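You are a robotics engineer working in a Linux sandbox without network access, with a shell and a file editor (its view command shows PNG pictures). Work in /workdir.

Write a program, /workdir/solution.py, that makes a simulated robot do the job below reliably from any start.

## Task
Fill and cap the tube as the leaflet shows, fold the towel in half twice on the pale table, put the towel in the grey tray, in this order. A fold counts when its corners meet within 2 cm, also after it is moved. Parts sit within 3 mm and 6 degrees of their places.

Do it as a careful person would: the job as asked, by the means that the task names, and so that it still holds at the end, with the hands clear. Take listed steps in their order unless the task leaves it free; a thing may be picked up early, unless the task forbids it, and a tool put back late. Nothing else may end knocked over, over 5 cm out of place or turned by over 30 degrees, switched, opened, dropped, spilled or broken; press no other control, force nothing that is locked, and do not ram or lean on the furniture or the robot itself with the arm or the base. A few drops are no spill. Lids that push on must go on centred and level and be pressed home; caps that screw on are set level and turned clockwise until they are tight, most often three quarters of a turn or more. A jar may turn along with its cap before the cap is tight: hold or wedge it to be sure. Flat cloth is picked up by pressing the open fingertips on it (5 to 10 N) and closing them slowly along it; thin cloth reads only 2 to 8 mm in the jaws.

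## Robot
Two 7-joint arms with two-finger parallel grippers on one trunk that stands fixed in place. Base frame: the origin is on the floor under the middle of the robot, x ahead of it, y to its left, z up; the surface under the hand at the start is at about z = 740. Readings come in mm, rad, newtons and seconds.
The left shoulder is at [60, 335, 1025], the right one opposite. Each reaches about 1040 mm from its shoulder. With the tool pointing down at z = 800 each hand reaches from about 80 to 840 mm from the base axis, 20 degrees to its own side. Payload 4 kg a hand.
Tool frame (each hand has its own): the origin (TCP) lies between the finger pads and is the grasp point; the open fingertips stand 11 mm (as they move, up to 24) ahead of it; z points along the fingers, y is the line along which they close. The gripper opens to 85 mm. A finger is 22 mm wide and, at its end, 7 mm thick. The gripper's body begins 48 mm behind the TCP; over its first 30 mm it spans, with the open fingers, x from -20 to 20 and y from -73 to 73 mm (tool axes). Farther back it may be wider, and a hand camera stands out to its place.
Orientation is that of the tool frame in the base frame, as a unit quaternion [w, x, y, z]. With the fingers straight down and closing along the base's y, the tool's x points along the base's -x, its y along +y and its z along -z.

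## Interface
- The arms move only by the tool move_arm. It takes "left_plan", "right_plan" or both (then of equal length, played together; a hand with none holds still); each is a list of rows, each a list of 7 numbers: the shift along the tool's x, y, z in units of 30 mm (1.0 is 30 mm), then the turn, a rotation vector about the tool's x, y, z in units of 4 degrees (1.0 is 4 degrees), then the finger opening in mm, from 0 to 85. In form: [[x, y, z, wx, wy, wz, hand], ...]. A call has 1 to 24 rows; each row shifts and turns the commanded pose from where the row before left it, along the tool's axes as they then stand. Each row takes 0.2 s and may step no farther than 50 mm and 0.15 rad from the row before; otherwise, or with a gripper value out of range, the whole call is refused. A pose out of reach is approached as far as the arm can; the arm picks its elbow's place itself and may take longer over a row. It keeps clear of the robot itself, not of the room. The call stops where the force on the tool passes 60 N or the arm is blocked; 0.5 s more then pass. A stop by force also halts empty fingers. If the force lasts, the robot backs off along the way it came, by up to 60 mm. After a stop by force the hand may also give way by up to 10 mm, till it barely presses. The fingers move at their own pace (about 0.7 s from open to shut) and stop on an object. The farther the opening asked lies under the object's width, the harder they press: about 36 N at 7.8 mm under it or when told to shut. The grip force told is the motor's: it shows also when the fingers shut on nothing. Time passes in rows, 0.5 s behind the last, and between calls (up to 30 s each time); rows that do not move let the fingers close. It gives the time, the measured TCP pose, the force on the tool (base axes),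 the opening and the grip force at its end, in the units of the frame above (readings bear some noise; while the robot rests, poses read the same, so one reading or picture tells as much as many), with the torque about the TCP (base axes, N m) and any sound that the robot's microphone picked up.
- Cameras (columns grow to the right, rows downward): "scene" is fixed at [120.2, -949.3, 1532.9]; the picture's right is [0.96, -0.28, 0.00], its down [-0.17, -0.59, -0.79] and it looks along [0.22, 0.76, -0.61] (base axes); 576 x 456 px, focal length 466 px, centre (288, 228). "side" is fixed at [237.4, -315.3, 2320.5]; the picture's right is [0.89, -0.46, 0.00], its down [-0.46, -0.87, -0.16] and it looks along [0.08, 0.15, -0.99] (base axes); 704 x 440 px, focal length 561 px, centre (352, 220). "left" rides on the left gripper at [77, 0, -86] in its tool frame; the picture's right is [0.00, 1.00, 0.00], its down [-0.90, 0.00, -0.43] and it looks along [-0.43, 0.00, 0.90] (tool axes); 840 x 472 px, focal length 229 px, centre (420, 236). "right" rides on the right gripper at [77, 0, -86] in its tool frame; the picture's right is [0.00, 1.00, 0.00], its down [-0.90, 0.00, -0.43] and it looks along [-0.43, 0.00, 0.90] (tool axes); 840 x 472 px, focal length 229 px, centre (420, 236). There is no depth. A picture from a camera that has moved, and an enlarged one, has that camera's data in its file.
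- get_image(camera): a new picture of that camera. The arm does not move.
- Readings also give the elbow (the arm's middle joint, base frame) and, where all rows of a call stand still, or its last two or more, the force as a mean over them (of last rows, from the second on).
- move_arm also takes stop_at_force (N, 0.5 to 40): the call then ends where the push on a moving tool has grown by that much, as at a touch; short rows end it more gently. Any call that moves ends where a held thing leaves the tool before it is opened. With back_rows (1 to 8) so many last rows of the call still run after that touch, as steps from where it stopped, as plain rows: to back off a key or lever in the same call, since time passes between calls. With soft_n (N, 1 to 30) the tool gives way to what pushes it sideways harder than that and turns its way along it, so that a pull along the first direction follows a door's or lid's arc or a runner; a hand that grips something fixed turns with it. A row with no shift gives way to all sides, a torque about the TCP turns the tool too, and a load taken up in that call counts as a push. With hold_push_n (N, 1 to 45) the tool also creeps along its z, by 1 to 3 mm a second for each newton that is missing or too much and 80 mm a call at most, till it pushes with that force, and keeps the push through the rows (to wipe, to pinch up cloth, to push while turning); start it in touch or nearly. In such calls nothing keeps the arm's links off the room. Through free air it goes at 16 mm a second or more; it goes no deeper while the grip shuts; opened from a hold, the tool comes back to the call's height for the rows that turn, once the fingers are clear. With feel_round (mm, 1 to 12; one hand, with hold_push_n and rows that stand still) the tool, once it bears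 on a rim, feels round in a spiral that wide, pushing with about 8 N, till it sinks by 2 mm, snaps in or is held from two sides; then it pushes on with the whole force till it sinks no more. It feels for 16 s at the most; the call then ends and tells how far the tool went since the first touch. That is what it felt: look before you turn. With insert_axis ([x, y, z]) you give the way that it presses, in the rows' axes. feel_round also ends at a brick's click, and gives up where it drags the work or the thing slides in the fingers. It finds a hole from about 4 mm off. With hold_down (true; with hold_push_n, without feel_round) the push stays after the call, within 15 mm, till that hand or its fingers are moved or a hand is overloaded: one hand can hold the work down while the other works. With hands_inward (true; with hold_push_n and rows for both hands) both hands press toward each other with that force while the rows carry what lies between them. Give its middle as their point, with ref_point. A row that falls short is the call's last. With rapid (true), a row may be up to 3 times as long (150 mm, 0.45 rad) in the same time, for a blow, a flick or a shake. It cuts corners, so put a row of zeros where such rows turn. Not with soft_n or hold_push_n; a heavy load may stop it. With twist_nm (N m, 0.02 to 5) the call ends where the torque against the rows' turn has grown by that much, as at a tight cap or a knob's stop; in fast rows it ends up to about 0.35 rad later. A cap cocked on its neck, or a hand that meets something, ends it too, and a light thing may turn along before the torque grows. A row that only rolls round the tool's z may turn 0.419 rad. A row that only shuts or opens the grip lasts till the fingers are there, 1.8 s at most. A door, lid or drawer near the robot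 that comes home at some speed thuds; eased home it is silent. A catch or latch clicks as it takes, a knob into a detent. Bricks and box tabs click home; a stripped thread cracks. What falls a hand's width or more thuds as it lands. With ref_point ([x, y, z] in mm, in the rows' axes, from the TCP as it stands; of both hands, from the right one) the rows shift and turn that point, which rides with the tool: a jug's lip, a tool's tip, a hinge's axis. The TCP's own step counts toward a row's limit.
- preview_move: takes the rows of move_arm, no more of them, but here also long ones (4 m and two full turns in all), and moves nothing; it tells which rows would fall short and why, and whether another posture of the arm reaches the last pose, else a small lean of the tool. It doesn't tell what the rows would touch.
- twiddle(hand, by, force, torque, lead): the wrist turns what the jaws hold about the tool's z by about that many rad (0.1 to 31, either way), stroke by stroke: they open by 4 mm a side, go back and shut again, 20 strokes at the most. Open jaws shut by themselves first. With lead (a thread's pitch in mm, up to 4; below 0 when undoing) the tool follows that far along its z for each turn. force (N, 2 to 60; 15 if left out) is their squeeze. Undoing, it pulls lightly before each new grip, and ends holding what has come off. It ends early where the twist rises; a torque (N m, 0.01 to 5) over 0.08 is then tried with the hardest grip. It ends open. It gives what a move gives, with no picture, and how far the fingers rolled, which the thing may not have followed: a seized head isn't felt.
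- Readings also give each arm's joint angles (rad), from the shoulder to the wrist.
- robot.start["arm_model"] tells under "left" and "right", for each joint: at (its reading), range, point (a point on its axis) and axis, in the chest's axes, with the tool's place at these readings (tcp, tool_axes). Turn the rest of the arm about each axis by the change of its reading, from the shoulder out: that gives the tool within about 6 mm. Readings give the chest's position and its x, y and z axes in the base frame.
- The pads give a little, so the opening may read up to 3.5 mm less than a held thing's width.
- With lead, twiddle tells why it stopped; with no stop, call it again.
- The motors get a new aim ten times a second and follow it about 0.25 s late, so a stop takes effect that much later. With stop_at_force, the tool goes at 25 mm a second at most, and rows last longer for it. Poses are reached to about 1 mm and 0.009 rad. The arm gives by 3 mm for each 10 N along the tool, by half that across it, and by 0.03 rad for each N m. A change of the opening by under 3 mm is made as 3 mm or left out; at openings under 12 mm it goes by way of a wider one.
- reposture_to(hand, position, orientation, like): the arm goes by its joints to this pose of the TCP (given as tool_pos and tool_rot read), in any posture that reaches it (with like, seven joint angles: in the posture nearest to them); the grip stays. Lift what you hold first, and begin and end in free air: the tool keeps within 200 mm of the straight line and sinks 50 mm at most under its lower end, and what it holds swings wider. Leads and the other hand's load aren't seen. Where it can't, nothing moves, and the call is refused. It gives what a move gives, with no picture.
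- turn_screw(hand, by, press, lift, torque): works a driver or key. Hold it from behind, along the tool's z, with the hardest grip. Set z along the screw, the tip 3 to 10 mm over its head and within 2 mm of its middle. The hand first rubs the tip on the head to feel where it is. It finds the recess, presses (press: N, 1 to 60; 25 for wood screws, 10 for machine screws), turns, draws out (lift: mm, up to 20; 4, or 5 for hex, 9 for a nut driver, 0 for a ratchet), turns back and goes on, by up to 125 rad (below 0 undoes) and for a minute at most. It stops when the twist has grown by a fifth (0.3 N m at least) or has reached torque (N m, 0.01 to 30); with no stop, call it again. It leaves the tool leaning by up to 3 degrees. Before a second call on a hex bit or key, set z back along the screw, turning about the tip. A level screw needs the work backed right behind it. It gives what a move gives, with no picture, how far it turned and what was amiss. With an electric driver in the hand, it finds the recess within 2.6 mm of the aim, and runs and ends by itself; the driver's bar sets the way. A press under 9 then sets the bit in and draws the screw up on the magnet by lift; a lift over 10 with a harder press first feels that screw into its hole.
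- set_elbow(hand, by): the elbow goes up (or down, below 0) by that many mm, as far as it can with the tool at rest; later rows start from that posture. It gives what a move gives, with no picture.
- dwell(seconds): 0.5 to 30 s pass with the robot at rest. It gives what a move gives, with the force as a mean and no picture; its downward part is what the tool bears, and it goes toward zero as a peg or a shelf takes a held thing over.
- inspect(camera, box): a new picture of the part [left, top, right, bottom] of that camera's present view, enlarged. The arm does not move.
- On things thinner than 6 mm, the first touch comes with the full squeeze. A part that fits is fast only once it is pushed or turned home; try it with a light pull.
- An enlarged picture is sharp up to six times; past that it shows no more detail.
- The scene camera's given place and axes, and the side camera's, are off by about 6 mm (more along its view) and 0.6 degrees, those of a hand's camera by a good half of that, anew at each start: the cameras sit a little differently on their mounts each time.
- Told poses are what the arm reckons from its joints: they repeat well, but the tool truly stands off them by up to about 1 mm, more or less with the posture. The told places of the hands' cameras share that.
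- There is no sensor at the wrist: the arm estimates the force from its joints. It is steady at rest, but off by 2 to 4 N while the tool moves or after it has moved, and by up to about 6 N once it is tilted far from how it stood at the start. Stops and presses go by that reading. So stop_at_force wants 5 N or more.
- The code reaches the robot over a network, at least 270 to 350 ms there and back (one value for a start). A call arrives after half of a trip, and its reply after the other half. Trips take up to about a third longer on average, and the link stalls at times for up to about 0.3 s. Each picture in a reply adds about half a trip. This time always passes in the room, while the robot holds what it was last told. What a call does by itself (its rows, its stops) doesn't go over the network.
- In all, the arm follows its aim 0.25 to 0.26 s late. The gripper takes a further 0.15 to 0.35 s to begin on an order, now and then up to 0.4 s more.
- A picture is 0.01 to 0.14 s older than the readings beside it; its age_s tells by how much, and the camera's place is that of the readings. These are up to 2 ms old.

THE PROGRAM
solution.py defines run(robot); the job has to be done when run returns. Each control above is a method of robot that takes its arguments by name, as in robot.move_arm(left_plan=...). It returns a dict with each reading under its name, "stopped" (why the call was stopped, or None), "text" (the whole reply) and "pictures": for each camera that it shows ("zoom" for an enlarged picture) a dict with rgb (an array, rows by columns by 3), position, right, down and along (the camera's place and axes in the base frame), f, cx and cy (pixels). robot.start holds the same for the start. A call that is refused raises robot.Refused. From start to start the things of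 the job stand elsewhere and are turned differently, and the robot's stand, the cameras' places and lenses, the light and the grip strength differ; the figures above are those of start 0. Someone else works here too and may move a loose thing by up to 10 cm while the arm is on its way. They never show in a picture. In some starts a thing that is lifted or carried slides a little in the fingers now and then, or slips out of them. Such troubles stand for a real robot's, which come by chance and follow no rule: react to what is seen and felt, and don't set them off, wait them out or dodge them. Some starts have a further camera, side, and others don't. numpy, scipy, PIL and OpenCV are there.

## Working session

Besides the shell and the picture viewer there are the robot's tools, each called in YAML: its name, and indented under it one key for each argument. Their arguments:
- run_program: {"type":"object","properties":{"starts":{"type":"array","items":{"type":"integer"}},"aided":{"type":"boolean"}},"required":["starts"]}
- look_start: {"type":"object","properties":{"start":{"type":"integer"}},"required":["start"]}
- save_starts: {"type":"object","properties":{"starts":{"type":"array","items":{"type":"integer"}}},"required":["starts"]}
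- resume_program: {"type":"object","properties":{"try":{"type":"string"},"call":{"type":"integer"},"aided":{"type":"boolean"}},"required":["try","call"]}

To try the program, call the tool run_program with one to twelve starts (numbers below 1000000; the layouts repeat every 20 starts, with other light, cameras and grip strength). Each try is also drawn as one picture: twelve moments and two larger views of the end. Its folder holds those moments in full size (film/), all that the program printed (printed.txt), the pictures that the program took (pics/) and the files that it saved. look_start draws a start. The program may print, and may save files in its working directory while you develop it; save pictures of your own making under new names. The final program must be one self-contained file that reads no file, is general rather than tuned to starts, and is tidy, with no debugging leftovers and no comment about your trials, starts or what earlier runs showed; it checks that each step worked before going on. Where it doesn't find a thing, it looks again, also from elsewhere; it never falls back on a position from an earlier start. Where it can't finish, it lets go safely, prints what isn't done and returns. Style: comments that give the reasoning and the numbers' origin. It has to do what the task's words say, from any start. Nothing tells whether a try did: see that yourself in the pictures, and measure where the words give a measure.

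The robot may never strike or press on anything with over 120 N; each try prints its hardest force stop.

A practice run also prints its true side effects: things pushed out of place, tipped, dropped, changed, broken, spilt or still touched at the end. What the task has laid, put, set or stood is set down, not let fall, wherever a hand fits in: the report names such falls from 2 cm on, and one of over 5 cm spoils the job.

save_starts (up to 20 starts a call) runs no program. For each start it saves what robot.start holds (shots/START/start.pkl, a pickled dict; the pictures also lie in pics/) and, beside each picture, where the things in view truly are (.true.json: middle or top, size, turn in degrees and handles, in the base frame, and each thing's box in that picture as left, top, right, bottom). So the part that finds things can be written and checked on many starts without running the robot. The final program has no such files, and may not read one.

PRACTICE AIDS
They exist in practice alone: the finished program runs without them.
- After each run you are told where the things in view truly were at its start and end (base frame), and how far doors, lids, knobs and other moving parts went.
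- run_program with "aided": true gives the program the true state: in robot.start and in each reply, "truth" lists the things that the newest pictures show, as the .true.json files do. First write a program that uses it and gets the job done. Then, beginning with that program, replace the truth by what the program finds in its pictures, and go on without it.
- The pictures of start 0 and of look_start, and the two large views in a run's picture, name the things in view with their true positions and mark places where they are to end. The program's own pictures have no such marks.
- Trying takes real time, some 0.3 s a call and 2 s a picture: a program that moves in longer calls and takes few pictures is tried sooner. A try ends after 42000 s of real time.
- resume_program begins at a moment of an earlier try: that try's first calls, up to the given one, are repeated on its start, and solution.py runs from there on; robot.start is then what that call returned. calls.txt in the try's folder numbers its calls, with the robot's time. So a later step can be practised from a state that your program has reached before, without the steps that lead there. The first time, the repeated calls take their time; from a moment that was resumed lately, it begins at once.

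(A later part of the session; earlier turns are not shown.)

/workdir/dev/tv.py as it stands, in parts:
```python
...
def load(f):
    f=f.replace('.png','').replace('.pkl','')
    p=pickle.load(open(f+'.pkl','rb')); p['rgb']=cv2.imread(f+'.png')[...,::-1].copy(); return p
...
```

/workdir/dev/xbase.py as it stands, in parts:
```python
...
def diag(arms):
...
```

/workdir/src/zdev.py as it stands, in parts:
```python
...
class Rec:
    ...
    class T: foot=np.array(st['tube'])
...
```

```bash
cd /workdir && cat dev/fold2tab.py; for r in 037 038 039 040 041 042 043; do echo == $r; python dev/fold2tab.py $r; done
```

```text
import sys,re,glob,numpy as np
rows=[]
for run in sys.argv[1:]:
  for d in sorted(glob.glob(f'/workdir/runs/{run}_start*')):
    order=None; st={}; edges=[]
    for l in open(d+'/log.txt'):
        m=re.search(r'@(FOLD1|FOLD2|edge|lifted|down|pinched)\b(.*?)\| ((?:-?\d+,-?\d+,-?\d+ ?){4})(.*)',l)
        if not m: continue
        C=np.array([[int(v) for v in c.split(',')] for c in m.group(3).split()],float); k=m.group(1)
        if k=='FOLD1':
            left=np.argsort(-C[:,1])[:2]; right=np.argsort(-C[:,1])[2:]
            L1,L2=left[np.argsort(C[left,2])]; L4,L3=right[np.argsort(C[right,2])]; order=[L1,L2,L3,L4]; st={}; edges=[]
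        if order is None: continue
        C=C[order]; st[k]=C
        if k=='edge': edges.append(C)
        h=re.search(r'l (-?\d+),(-?\d+),(-?\d+) w([\d.]+)/(\d+) r (-?\d+),(-?\d+),(-?\d+) w([\d.]+)',m.group(4))
        if h: st[k+'h']=np.array([float(v) for v in h.groups()])
        if k=='FOLD2' and 'downh' in st and len(edges)>=3:
            F=st['FOLD1']; D=st['down']; H=st['downh']
            r=F[2,1]-F[3,1]; l0=F[1,1]-F[0,1]
            row=[r,l0,edges[-2][0,1]-st['lifted'][0,1],edges[-1][0,1]-edges[-2][0,1],D[0,1]-edges[-1][0,1],H[1]-D[0,1],D[2,2]-H[2],D[3,2]-H[2],H[3],H[8],*(C[1:,1]-C[0,1]),C[2,1]-H[1],C[3,1]-H[1],C[2,1]-C[3,1],r+C[2,1]-C[3,1],C[3,2],max(np.linalg.norm((p-q)[:2]) for p in C for q in C)]
            rows.append(row); print('%-13s'%d[14:],' '.join('%5.0f'%v for v in row)); order=None
print(' '*13,' '.join('%5s'%s for s in 'r l sl0 sl1 sl2 T-L1 L3z L4z wl wr L2 L3 L4 L3-T L4-T L3-L4 sum L4z MAX'.split()))
np.save('/tmp/f2.npy',rows)
== 037
037_start74      14     7     0     0     2   -52    30     1     6    10     8     5   -11    57    41    16    30    23    19
037_start75      14    10     0     0     5   -42    27    -1     7    13     9    12    -4    54    38    16    30    23    17
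037_start77      17     8     0     0     2   -37    27     1     7    11     9    10     0    47    37    10    27    23    11
037_start78      16     9     0     0     2   -41    29     0     7    12     9    11    -2    52    39    13    29    23    13
037_start80      11     5     0     0     1   -41   -17     0     4    13     4   -49    -7    -8    34   -42   -31    12   126
037_start81      18     7     0     0     3   -42    29     1     6    11     6    14    -3    56    39    17    35    22    18
037_start82      14     5     0     0     2   -51    32     0     6    10     5     6   -11    57    40    17    31    23    17
                  r     l   sl0   sl1   sl2  T-L1   L3z   L4z    wl    wr    L2    L3    L4  L3-T  L4-T L3-L4   sum   L4z   MAX
== 038
038_start64      20     7     0    -3     0   -20    15    -1     7     8    10    15    15    34    34     0    20    25    19
038_start66      10     7     0     0     2   -31    32    -2     7    10     4    24     6    55    37    18    28    26    26
038_start69      15    10     1     0     5   -29    26     0     7    13     9    19     6    47    34    13    28    26    19
038_start74      15     6     0     0     2   -37    25    -1     6    12     7     5    -2    42    35     7    22    23     9
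038_start76      14     9     0     0     0   -22    25     0     6    12    10    18    12    40    34     6    20    26    18
038_start79      14     8     0     0     2   -24    32     1     7    13     8    25    14    48    37    11    25    21    25
038_start80      14     5     0     0     1   -25    26     1     6     7     6    20    16    45    41     4    18    22    26
038_start80      12     1     0     0     1   -29    31     1     6     7     0    27    13    56    42    14    26    18    35
038_start82      21     8     0     2     3   -30    21     0     6     9     9    14     8    44    38     6    27    27    14
038_start88      11     1     0     0     4   -41    33     0     6     8     3    17     0    58    41    17    28    21    17
                  r     l   sl0   sl1   sl2  T-L1   L3z   L4z    wl    wr    L2    L3    L4  L3-T  L4-T L3-L4   sum   L4z   MAX
== 039
== 040
== 041
                  r     l   sl0   sl1   sl2  T-L1   L3z   L4z    wl    wr    L2    L3    L4  L3-T  L4-T L3-L4   sum   L4z   MAX
== 042
042_start61      14    -4     0     0     4   -45    31     0     6    10    -2    13    -3    58    42    16    30    22    16
042_start65       8    -1     0     0    -1   -38    33     3     8     9    -1    15    -4    53    34    19    27    26    20
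042_start71      22    10     0     0    -1   -34    18     2     6    12    12     5     6    39    40    -1    21    22    15
042_start72      12    -1     0     0     2   -39    34    28     5    14    -1    14    -7    53    32    21    33    18    21
042_start73      10    -5     0    -1     3   -47    34     1     7     9    -4     8   -11    55    36    19    29    27    19
042_start75      11    -6     1     0     5   -48    34     0     6    11    -5    11    -7    59    41    18    29    22    18
042_start77      15   -10     0    -1     0   -43    32     2     6     8    -7     9    -5    52    38    14    29    25    16
042_start78      15     5     0     0     1   -34    28     1     6     8     7    12     2    46    36    10    25    25    12
042_start80       9    -6     0    -2     0   -44    33     0     7     8    -6    13    -2    57    42    15    24    21    20
                  r     l   sl0   sl1   sl2  T-L1   L3z   L4z    wl    wr    L2    L3    L4  L3-T  L4-T L3-L4   sum   L4z   MAX
== 043
043_start100     10     7     0     0     1   -38    32     1     6     8     4    16    -5    54    33    21    31    26    21
043_start102     16     9     0     0     0   -36    30     9     6    13    10    18    -1    54    35    19    35    18    19
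043_start104     11     6     0     0     6   -46    31    -1     7     8     4     9    -9    56    38    18    29    24    18
043_start106     15     7     0     0     5   -42    34     1     6     8     6    13    -3    55    39    16    31    26    18
043_start108     14     7     0    -1     9   -46    31    -2     7    11     6     8    -7    54    39    15    29    22    16
043_start109      6     3     0     0     3   -42    32    -2     7    12     0    14    -9    56    33    23    29    28    23
043_start114     15     9     0     0     9   -46    31     1     6    12     7    11    -6    57    40    17    32    22    17
043_start115     12     9     0     0     1   -38    33     4     7     7    10    12    -1    50    37    13    25    18    15
043_start116     14     8     0     0     9   -39    35     2     7    14     7    16    -2    55    37    18    32    22    18
043_start117      9     4     0     0     8   -46    34     1     7     8     3     8   -10    54    36    18    27    23    18
043_start117     15     8     0     0    11   -51    32    -4     7     7     3     4   -14    55    37    18    33    27    19
043_start118     11     9     0     0     5   -42    33     2     7    13     7    10    -5    52    37    15    26    26    15
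043_start119     14     9     0    -2     1   -39    30     1     7     8     8    12    -4    51    35    16    30    27    16
                  r     l   sl0   sl1   sl2  T-L1   L3z   L4z    wl    wr    L2    L3    L4  L3-T  L4-T L3-L4   sum   L4z   MAX
  File "/workdir/dev/fold2tab.py", line 6, in <module>
    for l in open(d+'/log.txt'):
             ~~~~^^^^^^^^^^^^^^
FileNotFoundError: [Errno 2] No such file or directory: '/workdir/runs/039_start0/log.txt'
Traceback (most recent call last):
  File "/workdir/dev/fold2tab.py", line 6, in <module>
    for l in open(d+'/log.txt'):
             ~~~~^^^^^^^^^^^^^^
FileNotFoundError: [Errno 2] No such file or directory: '/workdir/runs/040_start1/log.txt'
```

```bash
cd /workdir && for s in 121 122 123 125 127 130 131 134 137 139; do echo == $s; awk '/@FOLD1/{p=1} p{print} /@FOLD2/{exit}' runs/044_start$s/log.txt | grep -v PLUMB | cut -c1-230; done
```

```text
== 121
#145 t357 @FOLD1 | 319,37,15 320,-234,10 324,-245,0 315,32,0
#148 t359 @gap 12.0 [ 320.9 -231.1] [ 322.7 -242.3] [ 323.3 -242.8] | 319,37,15 320,-234,10 324,-245,0 315,32,0
#148 t359 bite 11.8 43.8
   #150 left hand out of reach, approached as far as the arm can: row 1
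   #152 left hand out of reach, approached as far as the arm can: row 1
#155 t376 corners [536.1  39.3] [315.1  39.6] [ 322.  -242.9] [ 548.4 -238.1] sides [221.  282.6 226.4 277.7] box [284.3 229.1] fill 95.8 creases 0
#161 t390 @edge [ 322.8 -243.9] [ 547.6 -238.9] | 319,37,15 320,-234,10 324,-245,0 315,32,0
#168 t415 @pinched left right | 319,17,12 324,-230,33 327,-229,2 316,11,0 | l 341,-229,3 w6.8/20 r 528,-224,4 w6.8/31
#169 t417 @lifted left right | 320,14,12 322,-228,60 325,-228,29 317,9,0 | l 340,-228,30 w6.8/20 r 526,-225,30 w6.8/30
#172 t419 @edge [318.   21.3] [542.  18.] | 320,14,12 321,-139,140 325,-142,109 317,9,0
#172 t419 step [318.   12.2]
#175 t423 @edge [315.6  19.7] [542.2  18.1] | 320,14,12 321,-85,97 325,-87,66 317,9,0
#175 t423 step [315.8  11.8]
#176 t427 @down | 320,23,11 317,-27,59 321,-30,29 317,18,0 | l 335,-27,29 w6.8/20 r 521,-21,29 w6.8/30
#178 t430 @FOLD2 | 319,23,5 316,30,10 319,11,23 317,18,0 MAX 19
== 122
#94 t209 @FOLD1 | 324,35,11 308,-236,12 313,-249,0 319,27,3
#97 t210 @gap 16.4 [ 310.5 -233.8] [ 314.4 -249.3] [ 314.8 -249.6] | 324,35,11 308,-236,12 313,-249,0 319,27,3
#97 t210 bite 15.7 47.7
   #100 left hand out of reach, approached as far as the arm can: row 1
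#103 t225 corners [542.1  21.3] [320.1  37.7] [ 306.6 -248.9] [ 535.2 -260.1] sides [222.6 286.9 228.8 281.5] box [289.  230.9] fill 95.6 creases 0
#109 t239 @edge [ 309.8 -250.4] [ 532.6 -257. ] | 324,35,11 308,-236,12 313,-249,0 319,27,3
#112 t249 @pinched left right | 320,12,10 312,-234,32 315,-234,2 314,3,3 | l 329,-236,2 w7.6/25 r 513,-237,1 w13.2/29
#113 t251 @lifted left right | 320,9,10 311,-233,60 315,-232,30 315,1,3 | l 328,-234,30 w6.8/23 r 512,-239,31 w12.4/27
#116 t254 @edge [317.5  14.6] [543.    5.3] | 320,9,10 314,-149,135 317,-151,106 315,1,3
#116 t254 step [316.7   3.8]
#119 t257 @edge [313.7  10.6] [539.8   6.3] | 320,9,10 318,-93,96 322,-96,67 315,1,3
#119 t257 step [313.8   2.6]
#120 t261 @down | 320,10,9 315,-36,58 319,-38,29 315,2,3 | l 332,-37,29 w6.8/23 r 516,-33,29 w12.4/28
#122 t266 @FOLD2 | 319,10,6 313,12,11 318,0,25 315,2,1 MAX 13
== 123
#139 t338 @FOLD1 | 324,-20,0 323,-296,2 321,-286,6 321,-14,6
#142 t339 @gap 10.5 [ 321.4 -284.3] [ 323.8 -294.1] [ 324.1 -294.5] | 324,-20,0 323,-296,2 321,-286,6 321,-14,6
#142 t339 bite 10.1 43.0
   #144 left hand out of reach, approached as far as the arm can: row 1
   #146 left hand out of reach, approached as far as the arm can: row 1
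#149 t356 corners [546.7 -12. ] [321.   -9.1] [ 317.9 -291.5] [ 542.7 -291.4] sides [225.7 282.5 224.8 279.4] box [285.6 227.6] fill 96.7 creases 0
#155 t371 @edge [ 319.  -292.3] [ 543.  -289.9] | 324,-20,0 323,-296,2 321,-286,6 321,-14,6
#158 t381 @pinched left right | 320,-41,0 324,-278,1 320,-279,31 318,-35,6 | l 338,-279,1 w6.5/32 r 523,-273,1 w12.7/35
#159 t382 @lifted left right | 322,-42,0 323,-276,30 319,-278,60 320,-36,6 | l 337,-277,29 w6.5/31 r 521,-276,31 w12.3/33
#162 t385 @edge [321.5 -29.4] [545.8 -30.8] | 322,-42,0 322,-189,110 318,-187,140 320,-36,6
#162 t385 step [321.5 -34.9]
#165 t389 @edge [320.2 -30.6] [544.9 -30.2] | 322,-42,0 326,-134,66 322,-133,96 320,-36,6
#165 t389 step [320.3 -35.3]
#166 t392 @down | 322,-42,0 325,-75,30 320,-74,60 320,-36,6 | l 339,-74,30 w6.5/32 r 524,-70,29 w12.3/34
#168 t397 @FOLD2 | 322,-42,0 322,-32,22 319,-17,10 320,-36,5 MAX 25
== 125
#85 t186 @FOLD1 | 324,-211,5 323,57,11 319,49,0 327,-223,0
#88 t188 @gap 13.7 [ 323.9 -208.1] [ 326.9 -221. ] [ 327.3 -221.4] | 324,-211,5 323,57,11 319,49,0 327,-223,0
#88 t188 bite 13.3 45.3
#93 t200 corners [545.4  64.2] [319.2  62.3] [ 321.2 -221. ] [ 549.4 -217. ] sides [226.2 283.3 228.2 281.2] box [287.  229.2] fill 96.9 creases 0
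#99 t214 @edge [ 325.5 -220.9] [ 545.6 -215.6] | 324,-211,5 323,57,11 319,49,0 327,-223,0
#102 t224 @pinched left right | 323,-204,27 325,40,10 321,32,0 328,-207,2 | l 344,-206,3 w8.0/26 r 526,-199,1 w9.2/28
#103 t226 @lifted left right | 323,-206,59 325,31,10 321,23,0 327,-206,32 | l 343,-206,32 w6.8/22 r 524,-200,31 w6.8/21
#106 t229 @edge [321.8  37.5] [545.8  41.5] | 321,-117,135 325,31,10 321,23,0 325,-120,107
#106 t229 step [321.9  27.3]
#109 t232 @edge [320.2  32.9] [544.8  45.6] | 326,-70,95 325,28,10 321,20,0 330,-73,67
#109 t232 step [320.8  24. ]
#110 t236 @down | 323,-16,58 322,27,10 318,18,0 328,-18,30 | l 343,-14,30 w6.4/21 r 523,4,29 w6.8/22
#112 t239 @FOLD2 | 316,27,13 321,27,5 318,18,0 322,19,27 MAX 10
== 127
#114 t273 @FOLD1 | 309,85,10 305,-185,14 308,-196,0 312,79,0
#117 t275 @gap 12.8 [ 305.9 -185.4] [ 307.6 -197.7] [ 308.  -198.1] | 309,85,10 305,-185,14 308,-196,0 312,79,0
#117 t275 bite 12.6 44.6
#122 t288 corners [534.   81.2] [305.5  88. ] [ 306.3 -193.2] [ 531.3 -201.4] sides [228.6 281.2 225.1 282.6] box [288.9 230.9] fill 95.4 creases 0
#128 t303 @edge [ 308.5 -193. ] [ 527.9 -201.5] | 309,85,10 305,-185,14 308,-196,0 312,79,0
#132 t317 @pinched left right | 308,65,10 312,-180,39 313,-179,4 310,60,0 | l 328,-180,4 w5.9/35 r 509,-182,1 w12.7/32
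#133 t318 @lifted left right | 309,65,9 311,-178,64 311,-177,29 312,60,0 | l 327,-178,29 w5.9/36 r 507,-185,32 w12.4/31
#136 t321 @edge [310.2  68.9] [537.7  64.3] | 309,65,10 314,-90,143 315,-93,108 312,60,0
#136 t321 step [310.2  69. ]
#139 t325 @edge [311.  69.] [538.1  62. ] | 310,66,10 311,-29,101 312,-31,67 312,60,0
#139 t325 step [311.  69.]
#140 t329 @down | 310,69,10 311,30,64 312,28,29 312,63,0 | l 327,30,29 w5.9/36 r 508,24,29 w12.4/32
#142 t332 @FOLD2 | 309,68,5 310,89,5 312,68,22 312,63,0 MAX 26
== 130
#99 t234 @FOLD1 | 329,5,11 314,-260,15 314,-271,0 331,4,0
#102 t236 @gap 13.2 [ 318.9 -258.5] [ 315.6 -270.7] [ 316.1 -271.4] | 329,5,11 314,-260,15 314,-271,0 331,4,0
#102 t236 bite 13.1 45.1
   #105 left hand out of reach, approached as far as the arm can: row 1
#108 t251 corners [554.9  -5.1] [328.3   7. ] [ 314.1 -271.2] [ 538.9 -289.3] sides [226.9 278.5 225.5 284.7] box [285.9 229.8] fill 96.7 creases 0
#114 t266 @edge [ 312.6 -269.3] [ 536.3 -284.4] | 329,5,11 314,-260,15 314,-271,0 331,4,0
#118 t278 @pinched left right | 326,-15,11 318,-255,34 318,-255,3 328,-16,0 | l 333,-256,3 w6.8/21 r 518,-266,1 w13.9/20
#119 t280 @lifted left right | 328,-15,11 316,-254,61 316,-254,29 329,-17,0 | l 332,-255,29 w6.8/20 r 516,-268,32 w13.6/19
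#122 t283 @edge [328.4 -11.2] [554.3 -18.2] | 328,-15,11 322,-166,140 322,-168,108 329,-16,0
#122 t283 step [328.4 -11.2]
#125 t287 @edge [327.  -13.2] [552.4 -19.8] | 328,-15,11 328,-109,98 328,-111,66 329,-16,0
#125 t287 step [327.  -13.1]
#126 t290 @down | 329,-13,11 327,-51,61 327,-54,30 330,-15,0 | l 343,-52,30 w6.8/20 r 528,-58,29 w13.9/19
#128 t294 @FOLD2 | 328,-13,6 332,6,6 329,-11,24 330,-15,0 MAX 21
== 131
#84 t193 @FOLD1 | 322,-236,6 323,34,12 318,31,0 322,-245,0
#87 t195 @gap 9.0 [ 323.2 -236.7] [ 322.2 -245.3] [ 322.5 -245.6] | 322,-236,6 323,34,12 318,31,0 322,-245,0
#87 t195 bite 9.0 43.0
#92 t208 corners [543.3  38.5] [321.4  36.6] [ 324.6 -244.9] [ 549.2 -238.7] sides [222.  281.5 224.7 277.3] box [282.5 227.2] fill 97.1 creases 0
#98 t222 @edge [ 322.2 -244.3] [ 550.9 -238.7] | 322,-236,6 323,34,12 318,31,0 322,-245,0
#101 t231 @pinched left right | 324,-231,33 321,13,11 317,10,0 325,-230,1 | l 341,-230,2 w6.9/22 r 531,-222,1 w12.7/27
#102 t233 @lifted left right | 323,-230,63 322,11,11 317,9,0 324,-229,31 | l 340,-229,32 w6.4/21 r 530,-224,31 w12.5/26
#105 t235 @edge [318.   19.4] [545.5  19.5] | 321,-140,140 322,11,11 317,9,0 322,-141,109
#105 t235 step [318.1  10.8]
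#108 t239 @edge [316.2  17. ] [544.5  20.2] | 323,-88,97 322,11,11 317,9,0 324,-90,66
#108 t239 step [316.5  10. ]
#109 t242 @down | 319,-29,60 322,17,9 318,14,0 320,-31,28 | l 336,-28,29 w6.4/22 r 526,-20,29 w12.5/26
#111 t246 @FOLD2 | 319,25,10 321,17,5 317,14,0 318,9,24 MAX 16
== 134
#101 t218 @FOLD1 | 263,49,11 269,-222,12 269,-233,0 263,43,0
#104 t220 @gap 12.1 [ 271.1 -220.3] [ 269.6 -232. ] [ 270.  -232.4] | 263,49,11 269,-222,12 269,-233,0 263,43,0
#104 t220 bite 12.1 44.1
#109 t233 corners [486.5  50.1] [261.5  47.9] [ 267.3 -231.2] [ 494.1 -229. ] sides [225.  279.1 226.8 279.2] box [283.3 230. ] fill 96.3 creases 0
#115 t246 @edge [ 267.6 -231.5] [ 495.4 -225.7] | 263,49,11 269,-222,12 269,-233,0 263,43,0
#119 t264 @pinched left right | 263,29,9 272,-218,34 273,-217,3 263,23,0 | l 287,-217,3 w6.4/25 r 476,-210,1 w12.8/34
#120 t265 @lifted left right | 263,27,10 271,-216,62 272,-215,31 263,22,0 | l 286,-216,31 w6.4/25 r 474,-211,32 w12.3/32
#123 t268 @edge [262.6  31.4] [488.7  35.4] | 263,28,10 268,-127,140 269,-129,109 263,22,0
#123 t268 step [262.6  32.8]
#126 t271 @edge [262.4  30.3] [488.7  34.7] | 263,28,10 267,-65,98 268,-67,67 263,22,0
#126 t271 step [262.4  30.5]
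#127 t275 @down | 264,35,10 266,-8,60 267,-11,29 264,29,0 | l 281,-9,29 w6.4/25 r 470,-5,28 w12.3/32
#129 t279 @FOLD2 | 264,34,5 267,49,8 268,32,22 264,29,0 MAX 20
== 137
#86 t200 @FOLD1 | 312,-173,8 312,100,5 312,96,0 315,-179,0
#89 t202 @gap 6.9 [ 312.5 -171.7] [ 314.7 -177.7] [ 315.1 -178.1] | 312,-173,8 312,100,5 312,96,0 315,-179,0
#89 t202 bite 6.4 43.0
#94 t216 corners [537.4 104.9] [310.5 101.7] [ 313.3 -178.6] [ 541.6 -174.7] sides [226.9 280.3 228.3 279.7] box [282.1 231.1] fill 97.7 creases 0
#100 t229 @edge [ 314.7 -177.8] [ 541.7 -173.5] | 312,-173,8 312,100,5 312,96,0 315,-179,0
#104 t246 @pinched left right | 316,-165,36 310,79,5 310,76,0 318,-162,2 | l 334,-163,3 w6.1/37 r 522,-156,1 w11.5/32
#105 t247 @lifted left right | 315,-165,66 311,77,5 311,74,0 318,-162,32 | l 333,-163,34 w6.1/38 r 520,-159,31 w10.9/28
#108 t250 @edge [312.4  82.6] [537.4  85.9] | 313,-73,142 311,77,5 311,74,0 315,-74,108
#108 t250 step [312.4  79.3]
#111 t254 @edge [311.4  81.2] [536.9  84.7] | 315,-19,99 311,77,5 311,74,0 317,-21,65
#111 t254 step [311.4  78.6]
#112 t258 @down | 312,39,62 312,80,5 311,77,0 315,38,28 | l 330,40,30 w6.1/37 r 518,45,28 w10.9/29
#114 t261 @FOLD2 | 312,98,7 311,80,5 311,76,0 313,79,26 MAX 22
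== 139
#83 t179 @FOLD1 | 310,47,16 306,-222,12 303,-235,0 306,44,0
#86 t180 @gap 13.9 [ 309.3 -220. ] [ 305.3 -232.9] [ 305.9 -233.5] | 310,47,16 306,-222,12 303,-235,0 306,44,0
#86 t180 bite 13.5 45.5
#91 t193 corners [530.7  47.5] [307.   52.6] [ 305.9 -232.9] [ 531.4 -232.8] sides [223.8 285.5 225.5 280.3] box [286.3 229.1] fill 96.9 creases 0
#97 t206 @edge [ 304. -234.] [ 532. -231.] | 310,47,16 306,-222,12 303,-235,0 306,44,0
#100 t216 @pinched left right | 307,25,14 309,-218,30 306,-220,0 303,20,0 | l 323,-219,1 w6.8/24 r 512,-214,2 w12.0/36
#101 t217 @lifted left right | 307,23,13 308,-217,58 305,-219,29 303,18,0 | l 322,-218,29 w6.8/23 r 511,-215,34 w11.5/34
#104 t220 @edge [304.9  30.7] [531.3  31.1] | 307,23,13 306,-130,136 303,-134,107 303,18,0
#104 t220 step [304.8  22.5]
#107 t223 @edge [302.4  27.1] [530.4  31.6] | 307,23,13 312,-74,95 309,-79,67 303,18,0
#107 t223 step [302.6  20.5]
#108 t226 @down | 305,24,12 309,-17,58 306,-21,30 302,20,0 | l 323,-18,30 w6.8/23 r 511,-9,29 w11.5/34
#110 t230 @FOLD2 | 304,24,5 307,32,9 304,19,22 302,19,0 MAX 14
```

```bash
cd /workdir && python dev/fold2tab.py 037 038 042 043 044 >/dev/null; python - <<'EOF'
import numpy as np
R=np.load('/tmp/f2.npy'); n='r l sl0 sl1 sl2 T-L1 L3z L4z wl wr L2 L3 L4 L3-T L4-T L3-L4 sum L4z2 MAX'.split()
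R=R[(R[:,6]>0)&(R[:,7]<20)]; c={k:R[:,i] for i,k in enumerate(n)}
def reg(y,xs):
    A=np.c_[np.ones(len(R)),*[c[x] for x in xs]]; b,*_=np.linalg.lstsq(A,c[y],rcond=None); e=c[y]-A@b
    se=np.sqrt(np.diag(np.linalg.inv(A.T@A))*e.var()*len(R)/(len(R)-A.shape[1]))
    print(y,'~',' '.join('%s %.2f(%.2f)'%t for t in zip(['1']+xs,b,se)),'sd %.1f'%e.std())
for y in ('L3-L4','L3-T','L4-T'):
    reg(y,['L3z']); reg(y,['L3z','r']); reg(y,['L3z','r','sl2','T-L1','l'])
EOF
for v in 037 038 042 043; do echo == $v; awk '/def second_fold/{p=1} p{print} /@FOLD2/{if(p)exit}' dev/g_towel_v$v.py | grep -E "bite|free|way in|poses\(" ; done
```

```text
L3-L4 ~ 1 -18.02(3.07) L3z 1.09(0.10) sd 2.8
L3-L4 ~ 1 -10.44(5.97) L3z 0.94(0.14) r -0.25(0.17) sd 2.7
L3-L4 ~ 1 -7.99(5.83) L3z 0.69(0.16) r -0.42(0.16) sl2 0.14(0.15) T-L1 -0.16(0.07) l 0.11(0.09) sd 2.4
L3-T ~ 1 16.38(3.83) L3z 1.20(0.13) sd 3.4
L3-T ~ 1 17.03(7.62) L3z 1.19(0.18) r -0.02(0.21) sd 3.4
L3-T ~ 1 22.33(7.39) L3z 0.81(0.20) r -0.16(0.21) sl2 0.24(0.19) T-L1 -0.20(0.09) l -0.09(0.12) sd 3.0
L4-T ~ 1 34.39(2.87) L3z 0.11(0.10) sd 2.6
L4-T ~ 1 27.47(5.59) L3z 0.25(0.13) r 0.23(0.16) sd 2.5
L4-T ~ 1 30.31(5.76) L3z 0.12(0.15) r 0.25(0.16) sl2 0.10(0.15) T-L1 -0.03(0.07) l -0.19(0.09) sd 2.4
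== 037
        opening, bite, inset = 58, 48, INSET + 3
        free, half = SHORT - bite + 3, SHORT / 2 - 13  # the bend takes up 26 mm
        def poses(edge, back, height, lean=0):
        self.reach_over(dict(zip(HANDS, poses(held, opening / 2 - bite, 0, 6))), opening)
        if not self.pinch(dict(zip(HANDS, poses(held, opening / 2 - bite, 0, 6))), opening, 2, 8, least=3.6):
        self.both([poses(held, -48, 45), poses(held, half - free + 5, free - half + 3)], 15)
        for way in (((half + 5, free - half), (98, 70)), ((70, 42), (50, 32))):
            self.both([poses(lying, *point) for point in way], 15)
== 038
        opening, bite, inset = 58, 48, INSET + 3
        free, half = SHORT - bite + 3, SHORT / 2 - 13  # the bend takes up 26 mm
        def poses(edge, back, height, lean=0):
        self.reach_over(dict(zip(HANDS, poses(held, opening / 2 - bite, 0, 6))), opening)
        if not self.pinch(dict(zip(HANDS, poses(held, opening / 2 - bite, 0, 6))), opening, 2, 8, least=3.6):
        self.both([poses(held, -48, 45), poses(held, half - free + 5, free - half + 3)], 15)
        for way in (((half + 5, free - half), (98, 70)), ((66, 42), (36, 32))):
            self.both([poses(lying, *point) for point in way], 15)
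== 042
        opening, bite, inset = 58, 48, INSET + 3
        free, half = SHORT - bite + 3, SHORT / 2 - 11  # the bend takes up 22 mm
        def poses(edge, back, height, lean=0):
            self.reach_over(dict(zip(HANDS, poses(held, opening / 2 - bite, 0, 6))), opening)
            if held is not None and self.pinch(dict(zip(HANDS, poses(held, opening / 2 - bite, 0, 6))), opening, 2, 8, least=3.6):
        self.both([poses(held, -48, 45), poses(held, half - free + 5, free - half + 3)], 15)
        for way in (((half + 5, free - half), (98, 70)), ((70, 42), (40, 32))):
            self.both([poses(lying, *point) for point in way], 15)
== 043
        opening, bite, inset = 58, 48, INSET + 3
        free, half = SHORT - bite + 3, SHORT / 2 - 11  # the bend takes up 22 mm
        def poses(edge, back, height, lean=0):
            self.reach_over(dict(zip(HANDS, poses(held, opening / 2 - bite, 0, 6))), opening)
            if held is not None and self.pinch(dict(zip(HANDS, poses(held, opening / 2 - bite, 0, 6))), opening, 2, 8, least=3.6):
        self.both([poses(held, -48, 45), poses(held, half - free + 5, free - half + 3)], 15)
        for way in (((half + 5, free - half), (98, 70)), ((71, 42), (41, 32))):
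            self.both([poses(lying, *point) for point in way], 15)
```

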